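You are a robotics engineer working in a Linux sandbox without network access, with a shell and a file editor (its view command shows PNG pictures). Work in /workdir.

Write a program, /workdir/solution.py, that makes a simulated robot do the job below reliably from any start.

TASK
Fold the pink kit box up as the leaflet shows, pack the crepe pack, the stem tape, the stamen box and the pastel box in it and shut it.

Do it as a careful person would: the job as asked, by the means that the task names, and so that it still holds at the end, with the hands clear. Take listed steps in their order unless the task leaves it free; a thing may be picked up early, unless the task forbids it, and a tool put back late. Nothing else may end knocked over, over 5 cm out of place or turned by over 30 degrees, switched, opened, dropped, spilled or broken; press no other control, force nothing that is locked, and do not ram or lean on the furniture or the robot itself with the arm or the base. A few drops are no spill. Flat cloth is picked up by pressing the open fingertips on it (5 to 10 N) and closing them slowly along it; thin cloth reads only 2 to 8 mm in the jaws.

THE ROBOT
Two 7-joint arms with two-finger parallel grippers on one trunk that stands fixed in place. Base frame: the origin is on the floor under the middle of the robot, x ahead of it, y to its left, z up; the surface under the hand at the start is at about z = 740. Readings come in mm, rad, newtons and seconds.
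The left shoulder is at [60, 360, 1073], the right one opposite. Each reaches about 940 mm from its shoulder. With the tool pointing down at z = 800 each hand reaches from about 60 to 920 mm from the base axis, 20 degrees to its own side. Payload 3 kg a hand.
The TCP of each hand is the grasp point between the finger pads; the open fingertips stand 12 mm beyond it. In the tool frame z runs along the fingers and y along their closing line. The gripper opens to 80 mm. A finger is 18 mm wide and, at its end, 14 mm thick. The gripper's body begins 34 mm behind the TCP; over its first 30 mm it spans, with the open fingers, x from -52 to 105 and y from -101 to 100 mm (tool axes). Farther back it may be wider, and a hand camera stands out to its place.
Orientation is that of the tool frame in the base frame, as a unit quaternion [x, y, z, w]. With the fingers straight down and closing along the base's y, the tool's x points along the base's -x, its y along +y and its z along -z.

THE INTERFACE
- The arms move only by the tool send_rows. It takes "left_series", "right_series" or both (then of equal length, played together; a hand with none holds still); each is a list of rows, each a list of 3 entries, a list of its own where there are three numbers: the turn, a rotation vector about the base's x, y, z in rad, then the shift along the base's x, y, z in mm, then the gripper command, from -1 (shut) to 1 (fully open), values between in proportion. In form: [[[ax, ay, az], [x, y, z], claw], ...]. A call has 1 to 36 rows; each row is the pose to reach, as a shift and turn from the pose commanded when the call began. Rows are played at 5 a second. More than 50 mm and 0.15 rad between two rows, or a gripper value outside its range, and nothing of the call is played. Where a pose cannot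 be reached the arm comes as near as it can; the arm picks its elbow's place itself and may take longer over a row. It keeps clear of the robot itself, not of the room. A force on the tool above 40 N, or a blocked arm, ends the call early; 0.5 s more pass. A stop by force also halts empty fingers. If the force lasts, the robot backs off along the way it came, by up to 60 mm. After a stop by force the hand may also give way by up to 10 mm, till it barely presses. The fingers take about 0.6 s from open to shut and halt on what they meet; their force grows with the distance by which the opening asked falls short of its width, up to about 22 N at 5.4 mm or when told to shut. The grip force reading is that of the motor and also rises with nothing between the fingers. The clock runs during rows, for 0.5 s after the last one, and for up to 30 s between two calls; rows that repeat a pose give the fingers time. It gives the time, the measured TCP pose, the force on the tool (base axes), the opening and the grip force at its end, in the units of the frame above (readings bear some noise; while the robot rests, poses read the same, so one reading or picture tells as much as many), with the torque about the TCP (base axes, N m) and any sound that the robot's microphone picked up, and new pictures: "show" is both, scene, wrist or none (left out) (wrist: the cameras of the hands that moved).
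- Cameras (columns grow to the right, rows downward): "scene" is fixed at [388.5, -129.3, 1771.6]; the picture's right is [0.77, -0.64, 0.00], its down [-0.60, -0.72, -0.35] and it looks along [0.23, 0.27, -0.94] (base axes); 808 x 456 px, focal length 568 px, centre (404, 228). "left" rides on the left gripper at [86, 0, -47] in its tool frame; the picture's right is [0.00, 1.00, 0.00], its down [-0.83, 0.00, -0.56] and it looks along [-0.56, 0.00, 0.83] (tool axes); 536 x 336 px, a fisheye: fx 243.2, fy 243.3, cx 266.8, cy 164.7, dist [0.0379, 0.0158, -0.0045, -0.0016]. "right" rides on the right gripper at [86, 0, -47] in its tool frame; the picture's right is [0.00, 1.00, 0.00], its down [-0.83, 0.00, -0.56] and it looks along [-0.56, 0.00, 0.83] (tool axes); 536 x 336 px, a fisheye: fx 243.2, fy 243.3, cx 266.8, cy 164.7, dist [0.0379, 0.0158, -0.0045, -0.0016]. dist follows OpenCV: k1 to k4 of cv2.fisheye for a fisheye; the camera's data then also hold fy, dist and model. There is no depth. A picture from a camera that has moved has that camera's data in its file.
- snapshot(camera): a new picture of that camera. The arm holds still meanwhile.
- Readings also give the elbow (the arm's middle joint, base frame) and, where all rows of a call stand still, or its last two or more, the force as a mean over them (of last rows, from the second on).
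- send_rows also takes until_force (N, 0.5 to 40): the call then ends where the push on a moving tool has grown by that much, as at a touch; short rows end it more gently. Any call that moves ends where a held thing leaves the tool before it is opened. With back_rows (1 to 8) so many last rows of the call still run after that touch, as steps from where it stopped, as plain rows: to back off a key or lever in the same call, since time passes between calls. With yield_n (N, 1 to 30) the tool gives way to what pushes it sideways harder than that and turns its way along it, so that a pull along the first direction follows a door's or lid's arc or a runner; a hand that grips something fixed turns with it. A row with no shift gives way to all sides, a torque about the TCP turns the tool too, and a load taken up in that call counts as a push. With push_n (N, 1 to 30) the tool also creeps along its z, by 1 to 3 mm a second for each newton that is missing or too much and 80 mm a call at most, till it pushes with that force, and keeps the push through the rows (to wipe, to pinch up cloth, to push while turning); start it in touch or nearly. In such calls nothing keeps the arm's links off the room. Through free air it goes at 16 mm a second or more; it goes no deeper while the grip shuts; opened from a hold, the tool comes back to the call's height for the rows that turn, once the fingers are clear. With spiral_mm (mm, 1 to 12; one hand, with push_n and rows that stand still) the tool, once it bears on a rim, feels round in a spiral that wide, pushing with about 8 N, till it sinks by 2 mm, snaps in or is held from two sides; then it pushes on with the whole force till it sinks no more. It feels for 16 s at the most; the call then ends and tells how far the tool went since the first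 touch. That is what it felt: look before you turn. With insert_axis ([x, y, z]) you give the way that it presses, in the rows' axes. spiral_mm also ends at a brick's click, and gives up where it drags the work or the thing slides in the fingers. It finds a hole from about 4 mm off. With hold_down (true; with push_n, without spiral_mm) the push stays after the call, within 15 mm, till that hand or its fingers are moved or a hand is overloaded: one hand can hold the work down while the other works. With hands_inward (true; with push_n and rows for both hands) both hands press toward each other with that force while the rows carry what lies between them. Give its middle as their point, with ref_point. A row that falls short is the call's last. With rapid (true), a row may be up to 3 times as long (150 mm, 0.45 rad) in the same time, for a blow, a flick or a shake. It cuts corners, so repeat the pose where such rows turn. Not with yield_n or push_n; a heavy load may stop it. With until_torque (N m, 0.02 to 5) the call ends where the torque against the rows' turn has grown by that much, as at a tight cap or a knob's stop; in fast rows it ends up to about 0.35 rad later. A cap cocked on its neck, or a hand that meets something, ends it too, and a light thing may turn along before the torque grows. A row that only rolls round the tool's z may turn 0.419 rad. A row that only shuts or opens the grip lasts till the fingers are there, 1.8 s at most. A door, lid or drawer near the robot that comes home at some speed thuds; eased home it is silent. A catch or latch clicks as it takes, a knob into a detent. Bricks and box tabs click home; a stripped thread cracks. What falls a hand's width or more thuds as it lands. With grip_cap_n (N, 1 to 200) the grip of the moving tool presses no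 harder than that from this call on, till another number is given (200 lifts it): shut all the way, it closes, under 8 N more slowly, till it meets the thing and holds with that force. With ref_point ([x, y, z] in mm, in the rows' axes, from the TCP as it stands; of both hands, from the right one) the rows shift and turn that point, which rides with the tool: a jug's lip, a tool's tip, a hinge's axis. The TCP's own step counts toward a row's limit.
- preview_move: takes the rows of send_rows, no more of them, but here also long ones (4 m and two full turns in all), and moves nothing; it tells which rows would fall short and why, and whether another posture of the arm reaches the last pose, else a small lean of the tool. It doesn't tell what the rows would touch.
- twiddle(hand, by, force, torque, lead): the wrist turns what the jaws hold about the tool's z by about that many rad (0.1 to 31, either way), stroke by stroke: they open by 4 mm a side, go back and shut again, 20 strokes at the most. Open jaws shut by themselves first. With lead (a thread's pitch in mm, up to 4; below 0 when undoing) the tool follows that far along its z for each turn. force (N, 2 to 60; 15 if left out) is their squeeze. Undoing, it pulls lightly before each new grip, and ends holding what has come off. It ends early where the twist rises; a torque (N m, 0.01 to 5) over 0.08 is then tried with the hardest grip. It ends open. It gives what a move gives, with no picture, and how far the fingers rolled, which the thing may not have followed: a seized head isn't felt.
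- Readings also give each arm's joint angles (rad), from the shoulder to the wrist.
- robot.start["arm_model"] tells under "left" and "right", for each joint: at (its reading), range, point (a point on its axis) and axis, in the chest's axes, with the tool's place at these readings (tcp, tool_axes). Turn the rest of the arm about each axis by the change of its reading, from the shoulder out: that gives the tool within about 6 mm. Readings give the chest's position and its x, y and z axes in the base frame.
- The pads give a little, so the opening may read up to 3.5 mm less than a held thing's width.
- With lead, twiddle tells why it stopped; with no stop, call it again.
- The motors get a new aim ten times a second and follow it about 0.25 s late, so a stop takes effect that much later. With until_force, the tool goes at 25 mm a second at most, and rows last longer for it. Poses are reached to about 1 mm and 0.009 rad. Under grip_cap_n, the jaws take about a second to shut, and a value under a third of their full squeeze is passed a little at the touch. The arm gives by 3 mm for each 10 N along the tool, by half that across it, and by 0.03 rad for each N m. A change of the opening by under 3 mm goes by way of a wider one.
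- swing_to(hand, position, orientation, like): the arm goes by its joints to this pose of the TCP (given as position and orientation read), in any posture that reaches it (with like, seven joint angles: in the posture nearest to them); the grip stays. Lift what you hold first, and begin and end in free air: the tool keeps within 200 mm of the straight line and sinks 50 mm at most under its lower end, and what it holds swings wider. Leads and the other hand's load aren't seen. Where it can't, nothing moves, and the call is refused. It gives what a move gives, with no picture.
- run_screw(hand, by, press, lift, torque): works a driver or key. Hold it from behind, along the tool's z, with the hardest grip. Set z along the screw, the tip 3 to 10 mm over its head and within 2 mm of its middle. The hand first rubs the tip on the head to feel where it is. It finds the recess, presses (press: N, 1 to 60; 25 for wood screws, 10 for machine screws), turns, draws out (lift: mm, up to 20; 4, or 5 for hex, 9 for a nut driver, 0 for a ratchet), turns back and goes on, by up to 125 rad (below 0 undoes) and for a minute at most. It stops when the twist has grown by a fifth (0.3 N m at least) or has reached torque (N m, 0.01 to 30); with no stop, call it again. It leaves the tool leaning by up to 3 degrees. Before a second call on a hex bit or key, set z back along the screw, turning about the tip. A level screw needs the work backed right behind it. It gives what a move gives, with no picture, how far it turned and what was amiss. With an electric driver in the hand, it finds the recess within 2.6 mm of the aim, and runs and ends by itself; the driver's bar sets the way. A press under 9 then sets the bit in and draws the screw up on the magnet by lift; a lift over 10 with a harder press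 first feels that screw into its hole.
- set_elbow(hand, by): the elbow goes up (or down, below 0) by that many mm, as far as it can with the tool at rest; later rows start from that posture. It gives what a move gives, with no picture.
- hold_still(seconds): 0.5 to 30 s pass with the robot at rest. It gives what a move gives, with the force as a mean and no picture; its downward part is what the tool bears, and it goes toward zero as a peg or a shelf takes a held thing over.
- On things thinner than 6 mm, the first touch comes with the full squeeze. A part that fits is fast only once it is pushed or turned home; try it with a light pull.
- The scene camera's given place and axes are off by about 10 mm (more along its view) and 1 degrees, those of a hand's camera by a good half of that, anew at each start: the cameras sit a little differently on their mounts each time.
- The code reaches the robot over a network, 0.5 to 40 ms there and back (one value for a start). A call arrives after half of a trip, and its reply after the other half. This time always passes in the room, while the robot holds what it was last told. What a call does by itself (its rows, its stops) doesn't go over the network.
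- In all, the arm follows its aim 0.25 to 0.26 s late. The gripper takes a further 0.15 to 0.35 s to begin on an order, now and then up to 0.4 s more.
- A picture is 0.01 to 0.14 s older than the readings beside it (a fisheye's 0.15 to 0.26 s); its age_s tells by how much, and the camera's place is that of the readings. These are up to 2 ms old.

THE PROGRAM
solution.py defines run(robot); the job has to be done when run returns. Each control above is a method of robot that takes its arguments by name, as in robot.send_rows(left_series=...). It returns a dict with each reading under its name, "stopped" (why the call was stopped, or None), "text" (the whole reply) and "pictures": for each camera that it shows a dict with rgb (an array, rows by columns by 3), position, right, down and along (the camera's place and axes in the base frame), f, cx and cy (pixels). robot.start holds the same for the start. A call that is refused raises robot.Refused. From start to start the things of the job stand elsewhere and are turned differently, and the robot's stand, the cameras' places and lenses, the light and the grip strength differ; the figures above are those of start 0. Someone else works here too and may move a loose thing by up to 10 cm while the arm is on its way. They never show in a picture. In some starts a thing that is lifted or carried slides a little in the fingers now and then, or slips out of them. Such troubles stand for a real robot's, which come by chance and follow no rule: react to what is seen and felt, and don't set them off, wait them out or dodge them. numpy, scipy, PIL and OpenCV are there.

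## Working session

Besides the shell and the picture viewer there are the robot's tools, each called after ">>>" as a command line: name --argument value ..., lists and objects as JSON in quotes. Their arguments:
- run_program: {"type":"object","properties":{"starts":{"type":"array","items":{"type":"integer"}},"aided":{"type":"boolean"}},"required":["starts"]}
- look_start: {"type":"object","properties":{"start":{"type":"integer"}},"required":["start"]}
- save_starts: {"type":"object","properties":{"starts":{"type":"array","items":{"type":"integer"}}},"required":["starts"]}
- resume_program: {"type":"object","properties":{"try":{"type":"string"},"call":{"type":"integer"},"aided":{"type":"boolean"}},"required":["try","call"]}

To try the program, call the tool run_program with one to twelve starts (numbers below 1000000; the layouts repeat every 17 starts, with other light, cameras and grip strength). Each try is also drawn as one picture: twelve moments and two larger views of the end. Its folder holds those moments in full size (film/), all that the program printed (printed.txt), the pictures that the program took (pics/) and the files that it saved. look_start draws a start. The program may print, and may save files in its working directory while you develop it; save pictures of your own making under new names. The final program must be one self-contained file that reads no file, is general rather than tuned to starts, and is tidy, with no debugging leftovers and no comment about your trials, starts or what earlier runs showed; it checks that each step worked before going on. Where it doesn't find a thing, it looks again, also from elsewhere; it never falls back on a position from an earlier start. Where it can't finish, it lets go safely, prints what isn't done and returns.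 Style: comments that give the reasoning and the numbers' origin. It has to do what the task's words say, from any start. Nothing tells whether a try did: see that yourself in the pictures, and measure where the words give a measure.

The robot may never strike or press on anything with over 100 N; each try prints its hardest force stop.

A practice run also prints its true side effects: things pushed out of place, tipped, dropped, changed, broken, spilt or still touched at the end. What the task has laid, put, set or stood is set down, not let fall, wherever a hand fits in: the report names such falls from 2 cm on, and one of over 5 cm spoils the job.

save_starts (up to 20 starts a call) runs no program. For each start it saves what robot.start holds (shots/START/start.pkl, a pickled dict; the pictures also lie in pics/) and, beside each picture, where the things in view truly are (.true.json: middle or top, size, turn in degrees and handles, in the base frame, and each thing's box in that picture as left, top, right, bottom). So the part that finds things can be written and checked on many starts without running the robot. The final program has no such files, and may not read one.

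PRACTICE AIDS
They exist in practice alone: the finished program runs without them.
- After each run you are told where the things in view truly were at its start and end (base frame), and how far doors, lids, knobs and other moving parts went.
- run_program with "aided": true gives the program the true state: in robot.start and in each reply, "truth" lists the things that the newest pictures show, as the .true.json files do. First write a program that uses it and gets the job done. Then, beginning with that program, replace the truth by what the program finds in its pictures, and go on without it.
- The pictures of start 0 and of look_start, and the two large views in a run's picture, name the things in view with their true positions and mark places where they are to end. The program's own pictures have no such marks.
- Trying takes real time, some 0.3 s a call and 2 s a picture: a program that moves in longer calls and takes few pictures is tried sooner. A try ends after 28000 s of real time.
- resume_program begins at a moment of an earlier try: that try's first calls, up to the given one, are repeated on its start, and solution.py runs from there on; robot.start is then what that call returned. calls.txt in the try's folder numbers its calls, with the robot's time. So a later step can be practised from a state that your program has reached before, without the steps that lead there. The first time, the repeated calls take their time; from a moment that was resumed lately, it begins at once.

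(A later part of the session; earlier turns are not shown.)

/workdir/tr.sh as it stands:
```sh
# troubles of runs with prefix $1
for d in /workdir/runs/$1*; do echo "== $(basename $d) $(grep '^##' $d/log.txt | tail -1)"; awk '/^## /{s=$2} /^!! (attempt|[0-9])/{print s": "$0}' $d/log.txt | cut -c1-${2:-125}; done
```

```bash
'''        """Plays a path for one hand or for each. True where an until_force touch ended it."""''',
'''        """Plays a path for one hand or for each, and then `rest` rows in which arm and fingers
        settle. True where an until_force touch ended it."""''',
'''self.aim = {hand: self.measured(hand).opened(pose.gap) if stopped or hand in part else pose''',
'''self.aim = {hand: self.measured(hand).opened(pose.gap) if stopped or hand in part else pose''',
'''    def travel(self, goals, height=LOW, step=35):
''','''    def travel(self, goals, height=LOW, step=35):
        """Takes the hands to their goals by way of that height."""
''')
rep('m_sight.py',
'CELL = 5\n','CELL = 5   # of a grid over all of the table that the arms reach\n',
'def find(self, chart, region)','def find(self, views, state, region)',
'        self.views, self.state = views, state\n','',
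'''        def score(state):
            return sum(float(np.vdot(self.silhouette(view, state), vote)) for view, vote in zip(chart.views, votes))''',
'''        def score(trial):
            return sum(float(np.vdot(self.silhouette(view, trial), vote)) for view, vote in zip(chart.views, votes))''',
'''        """How far the points keep from things but the box that are `size` wide or more; below 0 within one."""
        things = cv2.morphologyEx(np.uint8(self.bare + self.card < 0.4) * self.top, cv2.MORPH_OPEN, np.ones((size // CELL,) * 2))''',
'''        """How far the points keep from things of `size` or more, the box aside; below 0 within one."""
        things = np.uint8(self.bare + self.card < 0.4) * self.top
        things = cv2.morphologyEx(things, cv2.MORPH_OPEN, np.ones((size // CELL,) * 2))''',
'''        if any(np.vdot(shape, mask) > 100''','''        # In one view at least, the colour must fill a fifth of the outline, and be more than a speck.
        if any(np.vdot(shape, mask) > 100''',
'''(-53, -15, 190)))
''','''(-53, -15, 190)))
GRASP = 8   # the fingertips go halfway down an item; in the box the hand's body then clears the walls
''')
rep('m_vision.py',
'CARD = 3.0\n','''# The blank's die line, about the middle of its floor: x to its right side, y to its lid.
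CARD = 3.0   # thick
''',
'''    "inner wall": Panel("wall top", (0, -139.3), -90, symmetric((34''','''    "inner wall": Panel("wall top", (0, -139.3), -90,
                        symmetric((34''',
'''PLACE = ("x", "y", "yaw")
MOUNT = {hand: [(hand, k) for k in range(6)] for hand in HANDS}
''','''
# A state is a dict with the box's place, each panel's angle and each camera's mount error.
PLACE = ("x", "y", "yaw")
MOUNT = {hand: [(hand, k) for k in range(6)] for hand in HANDS}
MOUNT_ERROR = (6, 6, 12, 0.7, 0.7, 0.7)   # as given for a hand's camera: shifts, then turns
''',
'''        self.table = self.lit & (abs(self.colour) < 0.04)
''','''        self.table = self.lit & (abs(self.colour) < 0.04)   # five times the grain
''',
'''    def hued(self, hue, spread, strength):
''','''    def hued(self, hue, spread, strength):
        """The pixels whose chroma has that bearing from the table's, and at least that distance."""
''',
'''        self.width = max(''','''        self.width = max(''',
'''        points, normals = [], []
''','''        points, normals = [], []   # every 5 mm along the outline
''',
'''        steps = np.arange(-window - 1, window + 2)
''','''        # Of the steps from pink to not pink along each normal, the nearest is taken.
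        steps = np.arange(-window - 1, window + 2)
''',
'''        return {name: faces[name][keep] for name, keep in zip(faces, np.split(good, ENDS))}, found[good], normal[good]


ENDS = np.cumsum([len(panel.points) for panel in PANELS.values()])[:-1]
''','''        return {name: faces[name][keep] for name, keep in zip(faces, np.split(good, ENDS))}, found[good], normal[good]
''',
'''}

# A state''','''}
ENDS = np.cumsum([len(panel.points) for panel in PANELS.values()])[:-1]   # of the panels in a list of all points

# A state''')
for f in ('m_motion.py','m_vision.py','m_sight.py'):
    s=open(f).read().replace('np.linalg.norm(','norm(')
    if f=='m_sight.py': s=s.replace('chart.views','views').replace('chart.state','state')
    open(f,'w').write(s)
s=open('dev.py').read()
s=s.replace('a.point(h)','a.measured(h).place+12*a.measured(h).axes[:,2]').replace('s.at(','s.box.pose(').replace('it,chart,region','it,views,state,region').replace('chart.views','views').replace('chart.state','state')
open('dev.py','w').write(s)
s=open('ti.py').read().replace('find(ch,','find(vs,st,'); open('ti.py','w').write(s)
E
python mk.py final; awk 'length>120{print FILENAME": "FNR": "length}' solution.py; python -m pyflakes solution.py 2>&1 | head; wc solution.py; python mk.py; sed -i 's/300 < norm(arm) < 785/300 < norm(arm) < 715/' solution.py
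```

```text
solution.py: 367: 122
python3.13: No module named pyflakes
 1195  7756 61733 solution.py
```

>>> run_program --starts '[17,20,27]' --aided true

```text
start 17: the program ran to its end; ended at 13 s after 10 calls; force stops 0; side effects: none; picture: runs/047_start17/film.png
truly, at the start (base frame, mm): pink kit box middle [522.0, 206.0, 741.0], turned 34.0 degrees; crepe pack middle [540.0, -92.0, 748.0], turned -94.0 degrees; pink kit box inside top [521.0, 208.0, 743.0], turned 34.0 degrees; stem tape middle [672.0, -89.0, 748.0], turned 32.0 degrees; stamen box middle [692.0, -177.0, 748.0], turned 21.0 degrees; pastel box middle [855.0, -106.0, 748.0], turned -90.0 degrees; pink kit box right side middle [619.0, 272.0, 741.0], turned to 0.0 degrees (shut 90.0, open 0.0); pink kit box right front ear middle [679.0, 183.0, 741.0], turned to -0.0 degrees (shut 90.0, open 0.0); pink kit box front wall middle [582.0, 118.0, 741.0], turned to -0.0 degrees (shut 90.0, open 0.0); pink kit box right back ear middle [559.0, 360.0, 741.0], turned to 0.0 degrees (shut 90.0, open 0.0); pink kit box back wall middle [461.0, 295.0, 741.0], turned to -0.0 degrees (shut 90.0, open 0.0); pink kit box wall top middle [598.0, 94.0, 741.0], turned to -0.0 degrees (shut 90.0, open 0.0); pink kit box inner wall middle [614.0, 70.0, 741.0], turned to -0.0 degrees (shut 90.0, open 0.0); pink kit box left side middle [424.0, 141.0, 741.0], turned to 0.0 degrees (shut 90.0, open 0.0); pink kit box left front ear middle [485.0, 52.0, 741.0], turned to -0.0 degrees (shut 90.0, open 0.0); pink kit box left back ear middle [365.0, 229.0, 741.0], turned to 0.0 degrees (shut 90.0, open 0.0)
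truly, at the end (base frame, mm): pink kit box middle [522.0, 206.0, 741.0], turned 34.0 degrees; crepe pack middle [540.0, -92.0, 748.0], turned -94.0 degrees; pink kit box inside top [521.0, 208.0, 743.0], turned 34.0 degrees; stem tape middle [672.0, -89.0, 748.0], turned 32.0 degrees; stamen box middle [692.0, -177.0, 748.0], turned 21.0 degrees; pastel box middle [855.0, -106.0, 748.0], turned -90.0 degrees; pink kit box lid flap middle [350.0, 460.0, 741.0], turned to 0.0 degrees (shut 90.0, open 0.0); pink kit box right lid wing middle [491.0, 442.0, 741.0], turned to 0.0 degrees (shut 90.0, open 0.0); pink kit box lid middle [404.0, 380.0, 741.0], turned to 0.0 degrees (shut 90.0, open 0.0); pink kit box right back ear middle [559.0, 360.0, 741.0], turned to 0.0 degrees (shut 90.0, open 0.0); pink kit box left front ear middle [485.0, 52.0, 741.0], turned to -0.0 degrees (shut 90.0, open 0.0); pink kit box left lid wing middle [314.0, 323.0, 741.0], turned to 0.0 degrees (shut 90.0, open 0.0); pink kit box back wall middle [461.0, 295.0, 741.0], turned to -0.0 degrees (shut 90.0, open 0.0); pink kit box inner wall middle [614.0, 70.0, 741.0], turned to -0.0 degrees (shut 90.0, open 0.0); pink kit box wall top middle [598.0, 94.0, 741.0], turned to -0.0 degrees (shut 90.0, open 0.0); pink kit box left back ear middle [365.0, 229.0, 741.0], turned to 0.0 degrees (shut 90.0, open 0.0)
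truly, parts that move: pink kit box right side turns from 90 (shut) to 0 (open) degrees: 0 at the start, 0 to 0 on the way, 0 at the end; pink kit box right front ear turns from 90 (shut) to 0 (open) degrees: -0 at the start, -0 to -0 on the way, -0 at the end; pink kit box front wall turns from 90 (shut) to 0 (open) degrees: -0 at the start, -0 to -0 on the way, -0 at the end; pink kit box right back ear turns from 90 (shut) to 0 (open) degrees: 0 at the start, 0 to 0 on the way, 0 at the end; pink kit box back wall turns from 90 (shut) to 0 (open) degrees: -0 at the start, -0 to -0 on the way, -0 at the end; pink kit box wall top turns from 90 (shut) to 0 (open) degrees: -0 at the start, -0 to -0 on the way, -0 at the end; pink kit box inner wall turns from 90 (shut) to 0 (open) degrees: -0 at the start, -0 to -0 on the way, -0 at the end; pink kit box left side turns from 90 (shut) to 0 (open) degrees: 0 at the start, 0 to 0 on the way, 0 at the end
ERROR

start 20: the program ran to its end; ended at 13 s after 10 calls; force stops 0; side effects: none; picture: runs/047_start20/film.png
truly, at the start (base frame, mm): pink kit box middle [687.0, 181.0, 741.0], turned 6.0 degrees; crepe pack middle [700.0, -131.0, 748.0], turned -78.0 degrees; pink kit box inside top [687.0, 183.0, 743.0], turned 6.0 degrees; stem tape middle [498.0, -167.0, 748.0], turned 178.0 degrees; stamen box middle [808.0, -77.0, 748.0], turned -85.0 degrees; pastel box middle [575.0, -84.0, 748.0], turned -96.0 degrees; pink kit box left back ear middle [560.0, 275.0, 741.0], turned to 0.0 degrees (shut 90.0, open 0.0); pink kit box left side middle [571.0, 169.0, 741.0], turned to 0.0 degrees (shut 90.0, open 0.0); pink kit box left lid wing middle [558.0, 381.0, 741.0], turned to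 0.0 degrees (shut 90.0, open 0.0); pink kit box back wall middle [676.0, 288.0, 741.0], turned to -0.0 degrees (shut 90.0, open 0.0); pink kit box left front ear middle [583.0, 62.0, 741.0], turned to -0.0 degrees (shut 90.0, open 0.0); pink kit box lid middle [665.0, 389.0, 741.0], turned to 0.0 degrees (shut 90.0, open 0.0); pink kit box front wall middle [699.0, 75.0, 741.0], turned to -0.0 degrees (shut 90.0, open 0.0); pink kit box lid flap middle [654.0, 486.0, 741.0], turned to 0.0 degrees (shut 90.0, open 0.0); pink kit box wall top middle [702.0, 46.0, 741.0], turned to -0.0 degrees (shut 90.0, open 0.0); pink kit box right back ear middle [792.0, 300.0, 741.0], turned to 0.0 degrees (shut 90.0, open 0.0)
truly, at the end (base frame, mm): pink kit box middle [687.0, 181.0, 741.0], turned 6.0 degrees; crepe pack middle [700.0, -131.0, 748.0], turned -78.0 degrees; pink kit box inside top [687.0, 183.0, 743.0], turned 6.0 degrees; stem tape middle [498.0, -167.0, 748.0], turned 178.0 degrees; stamen box middle [808.0, -77.0, 748.0], turned -85.0 degrees; pastel box middle [575.0, -84.0, 748.0], turned -96.0 degrees; pink kit box left lid wing middle [558.0, 381.0, 741.0], turned to 0.0 degrees (shut 90.0, open 0.0); pink kit box lid flap middle [654.0, 486.0, 741.0], turned to 0.0 degrees (shut 90.0, open 0.0); pink kit box lid middle [665.0, 389.0, 741.0], turned to 0.0 degrees (shut 90.0, open 0.0); pink kit box left front ear middle [583.0, 62.0, 741.0], turned to -0.0 degrees (shut 90.0, open 0.0); pink kit box left back ear middle [560.0, 275.0, 741.0], turned to 0.0 degrees (shut 90.0, open 0.0); pink kit box inner wall middle [705.0, 18.0, 741.0], turned to -0.0 degrees (shut 90.0, open 0.0); pink kit box wall top middle [702.0, 46.0, 741.0], turned to -0.0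 degrees (shut 90.0, open 0.0); pink kit box back wall middle [676.0, 288.0, 741.0], turned to -0.0 degrees (shut 90.0, open 0.0); pink kit box front wall middle [699.0, 75.0, 741.0], turned to -0.0 degrees (shut 90.0, open 0.0); pink kit box right lid wing middle [771.0, 404.0, 741.0], turned to 0.0 degrees (shut 90.0, open 0.0)
truly, parts that move: pink kit box left back ear turns from 90 (shut) to 0 (open) degrees: 0 at the start, 0 to 0 on the way, 0 at the end; pink kit box left side turns from 90 (shut) to 0 (open) degrees: 0 at the start, 0 to 0 on the way, 0 at the end; pink kit box left lid wing turns from 90 (shut) to 0 (open) degrees: 0 at the start, 0 to 0 on the way, 0 at the end; pink kit box back wall turns from 90 (shut) to 0 (open) degrees: -0 at the start, -0 to -0 on the way, -0 at the end; pink kit box left front ear turns from 90 (shut) to 0 (open) degrees: -0 at the start, -0 to -0 on the way, -0 at the end; pink kit box lid turns from 90 (shut) to 0 (open) degrees: 0 at the start, 0 to 0 on the way, 0 at the end; pink kit box front wall turns from 90 (shut) to 0 (open) degrees: -0 at the start, -0 to -0 on the way, -0 at the end; pink kit box lid flap turns from 90 (shut) to 0 (open) degrees: 0 at the start, 0 to 0 on the way, 0 at the end
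ERROR

start 27: the program ran to its end; ended at 13 s after 10 calls; force stops 0; side effects: none; picture: runs/047_start27/film.png
truly, at the start (base frame, mm): pink kit box middle [544.0, 242.0, 741.0], turned 15.0 degrees; crepe pack middle [454.0, -173.0, 748.0], turned 82.0 degrees; pink kit box inside top [543.0, 244.0, 743.0], turned 15.0 degrees; stem tape middle [639.0, -7.0, 748.0], turned 92.0 degrees; stamen box middle [697.0, -186.0, 748.0], turned -143.0 degrees; pastel box middle [818.0, -116.0, 748.0], turned 144.0 degrees; pink kit box right side middle [657.0, 272.0, 741.0], turned to 0.0 degrees (shut 90.0, open 0.0); pink kit box back wall middle [516.0, 346.0, 741.0], turned to -0.0 degrees (shut 90.0, open 0.0); pink kit box right back ear middle [630.0, 375.0, 741.0], turned to 0.0 degrees (shut 90.0, open 0.0); pink kit box front wall middle [571.0, 138.0, 741.0], turned to -0.0 degrees (shut 90.0, open 0.0); pink kit box right front ear middle [684.0, 168.0, 741.0], turned to -0.0 degrees (shut 90.0, open 0.0); pink kit box left side middle [430.0, 212.0, 741.0], turned to 0.0 degrees (shut 90.0, open 0.0); pink kit box wall top middle [578.0, 110.0, 741.0], turned to -0.0 degrees (shut 90.0, open 0.0); pink kit box left back ear middle [403.0, 316.0, 741.0], turned to 0.0 degrees (shut 90.0, open 0.0); pink kit box lid middle [490.0, 444.0, 741.0], turned to 0.0 degrees (shut 90.0, open 0.0); pink kit box inner wall middle [586.0, 83.0, 741.0], turned to -0.0 degrees (shut 90.0, open 0.0)
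truly, at the end (base frame, mm): pink kit box middle [544.0, 242.0, 741.0], turned 15.0 degrees; crepe pack middle [454.0, -173.0, 748.0], turned 82.0 degrees; pink kit box inside top [543.0, 244.0, 743.0], turned 15.0 degrees; stem tape middle [639.0, -7.0, 748.0], turned 92.0 degrees; stamen box middle [697.0, -186.0, 748.0], turned -143.0 degrees; pastel box middle [818.0, -116.0, 748.0], turned 144.0 degrees; pink kit box lid flap middle [466.0, 539.0, 741.0], turned to 0.0 degrees (shut 90.0, open 0.0); pink kit box lid middle [490.0, 444.0, 741.0], turned to 0.0 degrees (shut 90.0, open 0.0); pink kit box left lid wing middle [386.0, 420.0, 741.0], turned to 0.0 degrees (shut 90.0, open 0.0); pink kit box right lid wing middle [593.0, 475.0, 741.0], turned to 0.0 degrees (shut 90.0, open 0.0); pink kit box back wall middle [516.0, 346.0, 741.0], turned to -0.0 degrees (shut 90.0, open 0.0); pink kit box left back ear middle [403.0, 316.0, 741.0], turned to 0.0 degrees (shut 90.0, open 0.0); pink kit box right back ear middle [630.0, 375.0, 741.0], turned to 0.0 degrees (shut 90.0, open 0.0); pink kit box left front ear middle [458.0, 108.0, 741.0], turned to -0.0 degrees (shut 90.0, open 0.0); pink kit box inner wall middle [586.0, 83.0, 741.0], turned to -0.0 degrees (shut 90.0, open 0.0); pink kit box wall top middle [578.0, 110.0, 741.0], turned to -0.0 degrees (shut 90.0, open 0.0)
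truly, parts that move: pink kit box right side turns from 90 (shut) to 0 (open) degrees: 0 at the start, 0 to 0 on the way, 0 at the end; pink kit box back wall turns from 90 (shut) to 0 (open) degrees: -0 at the start, -0 to -0 on the way, -0 at the end; pink kit box right back ear turns from 90 (shut) to 0 (open) degrees: 0 at the start, 0 to 0 on the way, 0 at the end; pink kit box front wall turns from 90 (shut) to 0 (open) degrees: -0 at the start, -0 to -0 on the way, -0 at the end; pink kit box right front ear turns from 90 (shut) to 0 (open) degrees: -0 at the start, -0 to -0 on the way, -0 at the end; pink kit box left side turns from 90 (shut) to 0 (open) degrees: 0 at the start, 0 to 0 on the way, 0 at the end; pink kit box wall top turns from 90 (shut) to 0 (open) degrees: -0 at the start, -0 to -0 on the way, -0 at the end; pink kit box left back ear turns from 90 (shut) to 0 (open) degrees: 0 at the start, 0 to 0 on the way, 0 at the end
ERROR
```

```bash
cd /workdir; sh tr.sh 047 130; grep -h -A6 'nudge' runs/047*/log.txt | grep -E 'nudge|pastel|stamen' | cut -c1-80 | head -30
```

```text
== 047_start17 ## ERROR le "solution.py", line 1283, in run
== 047_start20 ## ERROR le "solution.py", line 1283, in run
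== 047_start27 ## ERROR le "solution.py", line 1283, in run
```

```bash
cd /workdir; tail -n 15 runs/047_start17/log.txt; wc -l m_*.py; cat m_motion.py
```

```text
J 3 [0.1,-0.1,-0.0,-1.6] [0.4,0.4,0.4,-0.7] [0.0,0.2,0.4] [-0.2,0.2,0.5] > [0.1,-0.1,-0.0,-1.6] [0.8,0.3,0.0,-0.9] [0.0,0.2,0.4] [0.0,0.4,0.1] 2.2
## ERROR le "solution.py", line 1283, in run
    step()
    ~~~~^^
  File "solution.py", line 738, in find_things
    if misfit(views, self.state) < 4 * MISFIT and self.calibrate():
                                                  ~~~~~~~~~~~~~~^^
  File "solution.py", line 724, in calibrate
    views = [self.view_over(hand, self.box.world(MIDDLE), HIGH, cameras[0])]
             ~~~~~~~~~~~~~~^^^^^^^^^^^^^^^^^^^^^^^^^^^^^^^^^^^^^^^^^^^^^^^^
  File "solution.py", line 685, in view_over
    x, y = within_reach(hand, place, 400, 700)
           ^^^^^^^^^^^^
NameError: name 'within_reach' is not defined

   627 m_job.py
   264 m_job_v1.py
   264 m_job_v2.py
   528 m_job_v3.py
   589 m_job_v4.py
   223 m_motion.py
   200 m_motion_v3.py
   217 m_motion_v4.py
   124 m_sight.py
   122 m_sight_v4.py
   221 m_vision.py
   216 m_vision_v4.py
  3595 total
"""Folds the pink kit box as its leaflet shows, packs the four items in it and shuts it.

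The hands' cameras fit a model of the blank, crease by crease, to its pink outline, and the
items' outlines to their colours. One hand holds the box while the other pries a flap up and
bends it past its angle, as card springs back. Every step ends with a new look, and is repeated
if its result is not there. Lengths are in mm, angles in degrees, heights over the table.
"""
import re
from contextlib import suppress
from functools import partial
from itertools import product

import cv2
import numpy as np
from numpy.linalg import norm
from scipy.spatial.transform import Rotation

LEFT, RIGHT = HANDS = ("left", "right")
SIDE_OF, OTHER = {LEFT: 1, RIGHT: -1}, {LEFT: RIGHT, RIGHT: LEFT}
SHOULDER = {LEFT: np.array([60.0, 360.0]), RIGHT: np.array([60.0, -360.0])}
TABLE = 740.0
TIP, FLANK = 12, 8.5   # tool axes: a fingertip's end along z, and its side along x
LOW, HIGH = 80, 230    # fingertips this high clear the walls (53 mm), and the upright lid (206 mm)


class Trouble(Exception):
    """A step did not work."""


class OutOfReach(Trouble):
    """A joint is at its end, or the arms are in each other's way."""


def vec(*values):
    return np.array(values, float)


def sin(degrees):
    return np.sin(np.radians(degrees))


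def cos(degrees):
    return np.cos(np.radians(degrees))


def bearing(v):
    return np.degrees(np.arctan2(v[1], v[0]))


def wrap(degrees, period=360):
    return (degrees + period / 2) % period - period / 2


def rx(a):
    return np.array([[1, 0, 0], [0, cos(a), -sin(a)], [0, sin(a), cos(a)]])


def ry(a):
    return np.array([[cos(a), 0, sin(a)], [0, 1, 0], [-sin(a), 0, cos(a)]])


def rz(a):
    return np.array([[cos(a), -sin(a), 0], [sin(a), cos(a), 0], [0, 0, 1]])


def rotvec(matrix):
    return Rotation.from_matrix(matrix).as_rotvec()


def turn(vector):
    return Rotation.from_rotvec(vector).as_matrix()


def down(camera, lean=0, roll=0):
    """Fingers down and the camera toward the bearing `camera`; the hand leans toward
    its camera by `lean`, and `roll` lifts the finger to the left of that bearing."""
    return rz(camera) @ ry(lean) @ rx(roll) @ np.diag([1.0, -1.0, -1.0])


class Pose:
    """Place and axes of a TCP in the base frame, and the opening of its fingers."""

    def __init__(self, place, axes, gap):
        self.place, self.axes, self.gap = np.array(place, float), axes, gap

    def shifted(self, by):
        return Pose(self.place + by, self.axes, self.gap)

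    def opened(self, gap):
        return Pose(self.place, self.axes, gap)

    def raised(self, height):
        """The same with the fingertips at least so high over the table."""
        return self.shifted(vec(0, 0, max(0, TABLE + TIP + height - self.place[2])))


class Frame:
    """Axes that lie on the table: those of the box or of an item."""

    def __init__(self, x, y, yaw):
        self.origin, self.yaw, self.axes = vec(x, y, TABLE), yaw, rz(yaw)

    def world(self, points):
        return np.asarray(points, float) @ self.axes.T + self.origin

    def local(self, points):
        return (np.asarray(points, float) - self.origin) @ self.axes

    def pose(self, point, axes, gap, ref=(0, 0, TIP)):
        """The pose that puts the tool's point `ref` on `point` of this frame."""
        axes = self.axes @ axes
        return Pose(self.world(point) - axes @ vec(*ref), axes, gap)


ROOM = Frame(0, 0, 0)


class Arms:
    """Turns absolute poses into rows, and keeps track of the commanded poses."""

    def __init__(self, robot):
        self.robot, self.now, self.clicks = robot, robot.start, 0
        self.aim = {hand: self.measured(hand) for hand in HANDS}

    def measured(self, hand):
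        axes = Rotation.from_quat(self.now[hand + "_orientation"]).as_matrix()
        return Pose(self.now[hand + "_position"], axes, self.now[hand + "_opening"])

    def force(self, hand):
        return vec(*self.now.get(hand + "_mean force", self.now[hand + "_contact_force"]))

    def wait(self, seconds):
        self.now = self.robot.hold_still(seconds=seconds)

    def rows(self, paths, step):
        """Cuts paths with equally many poses into rows of at most `step` mm or step/100 rad."""
        rows = {hand: [self.aim[hand]] for hand in paths}
        for goals in zip(*paths.values()):
            legs = [(rows[hand][-1], goal, rotvec(goal.axes @ rows[hand][-1].axes.T))
                    for hand, goal in zip(paths, goals)]
            count = 1 + int(max(max(norm(b.place - a.place) / step,
                                    norm(spin) / min(0.14, step / 100))
                                for a, b, spin in legs))
            for hand, (a, b, spin) in zip(paths, legs):
                rows[hand] += [Pose(a.place + (b.place - a.place) * t, turn(spin * t) @ a.axes, b.gap)
                               for t in np.arange(1, count + 1) / count]
        return {hand: poses[1:] for hand, poses in rows.items()}

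    def series(self, rows):
        return {hand + "_series": [[rotvec(pose.axes @ self.aim[hand].axes.T).tolist(),
                                    (pose.place - self.aim[hand].place).tolist(),
                                    float(np.clip(pose.gap / 40 - 1, -1, 1))] for pose in poses]
                for hand, poses in rows.items()}

    def together(self, paths, step=30, rest=0, **options):
        """Plays a path for one hand or for each, and then `rest` rows in which arm and fingers
        settle. True where an until_force touch ended it."""
        rows = self.rows({h: p if isinstance(p, list) else [p] for h, p in paths.items()}, step)
        rows = {hand: poses + poses[-1:] * rest for hand, poses in rows.items()}
        while any(rows.values()):
            part = {hand: poses[:36] for hand, poses in rows.items()}
            self.now = self.robot.send_rows(**self.series(part), **options)
            self.aim.update({hand: poses[-1] for hand, poses in part.items()})
            self.clicks += "".join(re.findall("heard:.*", self.now["text"])).count("click")
            stopped, wanted = self.now["stopped"], self.aim
            if stopped or "out of reach" in self.now["text"]:
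                # The measured pose is now the commanded one; after a stop, for both hands.
                self.aim = {hand: self.measured(hand).opened(pose.gap) if stopped or hand in part else pose
                            for hand, pose in wanted.items()}
                if "out of reach" in self.now["text"] or "other arm" in stopped:
                    raise OutOfReach("a pose is out of an arm's reach")
                if "passed its limit" in stopped or "blocked" in stopped:
                    raise Trouble("an arm has met something")
                if "left the tool" not in stopped:
                    return True
                # Card that yields between the fingers also gives this stop, so both hands go
                # on; whoever carries an item checks the opening afterwards.
                row, count = re.search(r"row (\d+)", stopped), max(map(len, rows.values()))
                played = min(int(row.group(1)) if row else 36, count) - 1
                rows = self.rows({hand: rows.get(hand, [wanted[hand]] * count)[played:] for hand in HANDS}, step)
            else:
                rows = {hand: poses[36:] for hand, poses in rows.items()}
        return False

    def move(self, hand, path, step=30, rest=0, **options):
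        return self.together({hand: path}, step, rest, **options)

    def route(self, hand, goal, height):
        """Up, across and down, with the wrist turning the way that its last joint allows."""
        start, end = self.aim[hand].raised(height), goal.raised(height)
        # Joint 7 follows the hand's turn less the arm's; its range is centred on -45 degrees.
        swing = bearing(end.place[:2] - SHOULDER[hand]) - bearing(start.place[:2] - SHOULDER[hand])
        to_centre = swing + SIDE_OF[hand] * (-45 - np.degrees(self.now[hand + "_joint angles"][6]))
        spin = to_centre + wrap(bearing(end.axes[:, 0]) - bearing(start.axes[:, 0]) - to_centre)
        tip = rotvec(rz(-spin) @ end.axes @ start.axes.T)
        across = [Pose(start.place + (end.place - start.place) * t,
                       rz(spin * t) @ turn(tip * t) @ start.axes, goal.gap) for t in (1 / 3, 2 / 3, 1)]
        return [start] + across + [goal]

    def travel(self, goals, height=LOW, step=35):
        """Takes the hands to their goals by way of that height."""
        def go():
            self.together({hand: self.route(hand, goal, height) for hand, goal in goals.items()}, step, rest=1)
        try:
            go()
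        except OutOfReach:   # the arms part, and start anew from their usual posture
            for hand in (RIGHT, LEFT):
                clear = self.aim[hand].raised(LOW)
                apart = clear.shifted((0, 150 * SIDE_OF[hand], 0))
                for pose in (clear, apart, apart.raised(HIGH)):
                    with suppress(Trouble):
                        self.move(hand, pose)
            self.straighten()
            go()

    def straighten(self):
        """Elbows drift on the way, till a shoulder joint is at its end. This brings them back up."""
        for hand, pose in self.aim.items():
            azimuth = np.radians(bearing(pose.place[:2] - SHOULDER[hand]))
            like = [-SIDE_OF[hand] * float(azimuth), 0.2, 0, 2, 0, 1, self.now[hand + "_joint angles"][6]]
            with suppress(self.robot.Refused):
                self.now = self.robot.swing_to(hand=hand, position=pose.place.tolist(), like=like,
                                               orientation=Rotation.from_matrix(pose.axes).as_quat().tolist())
```

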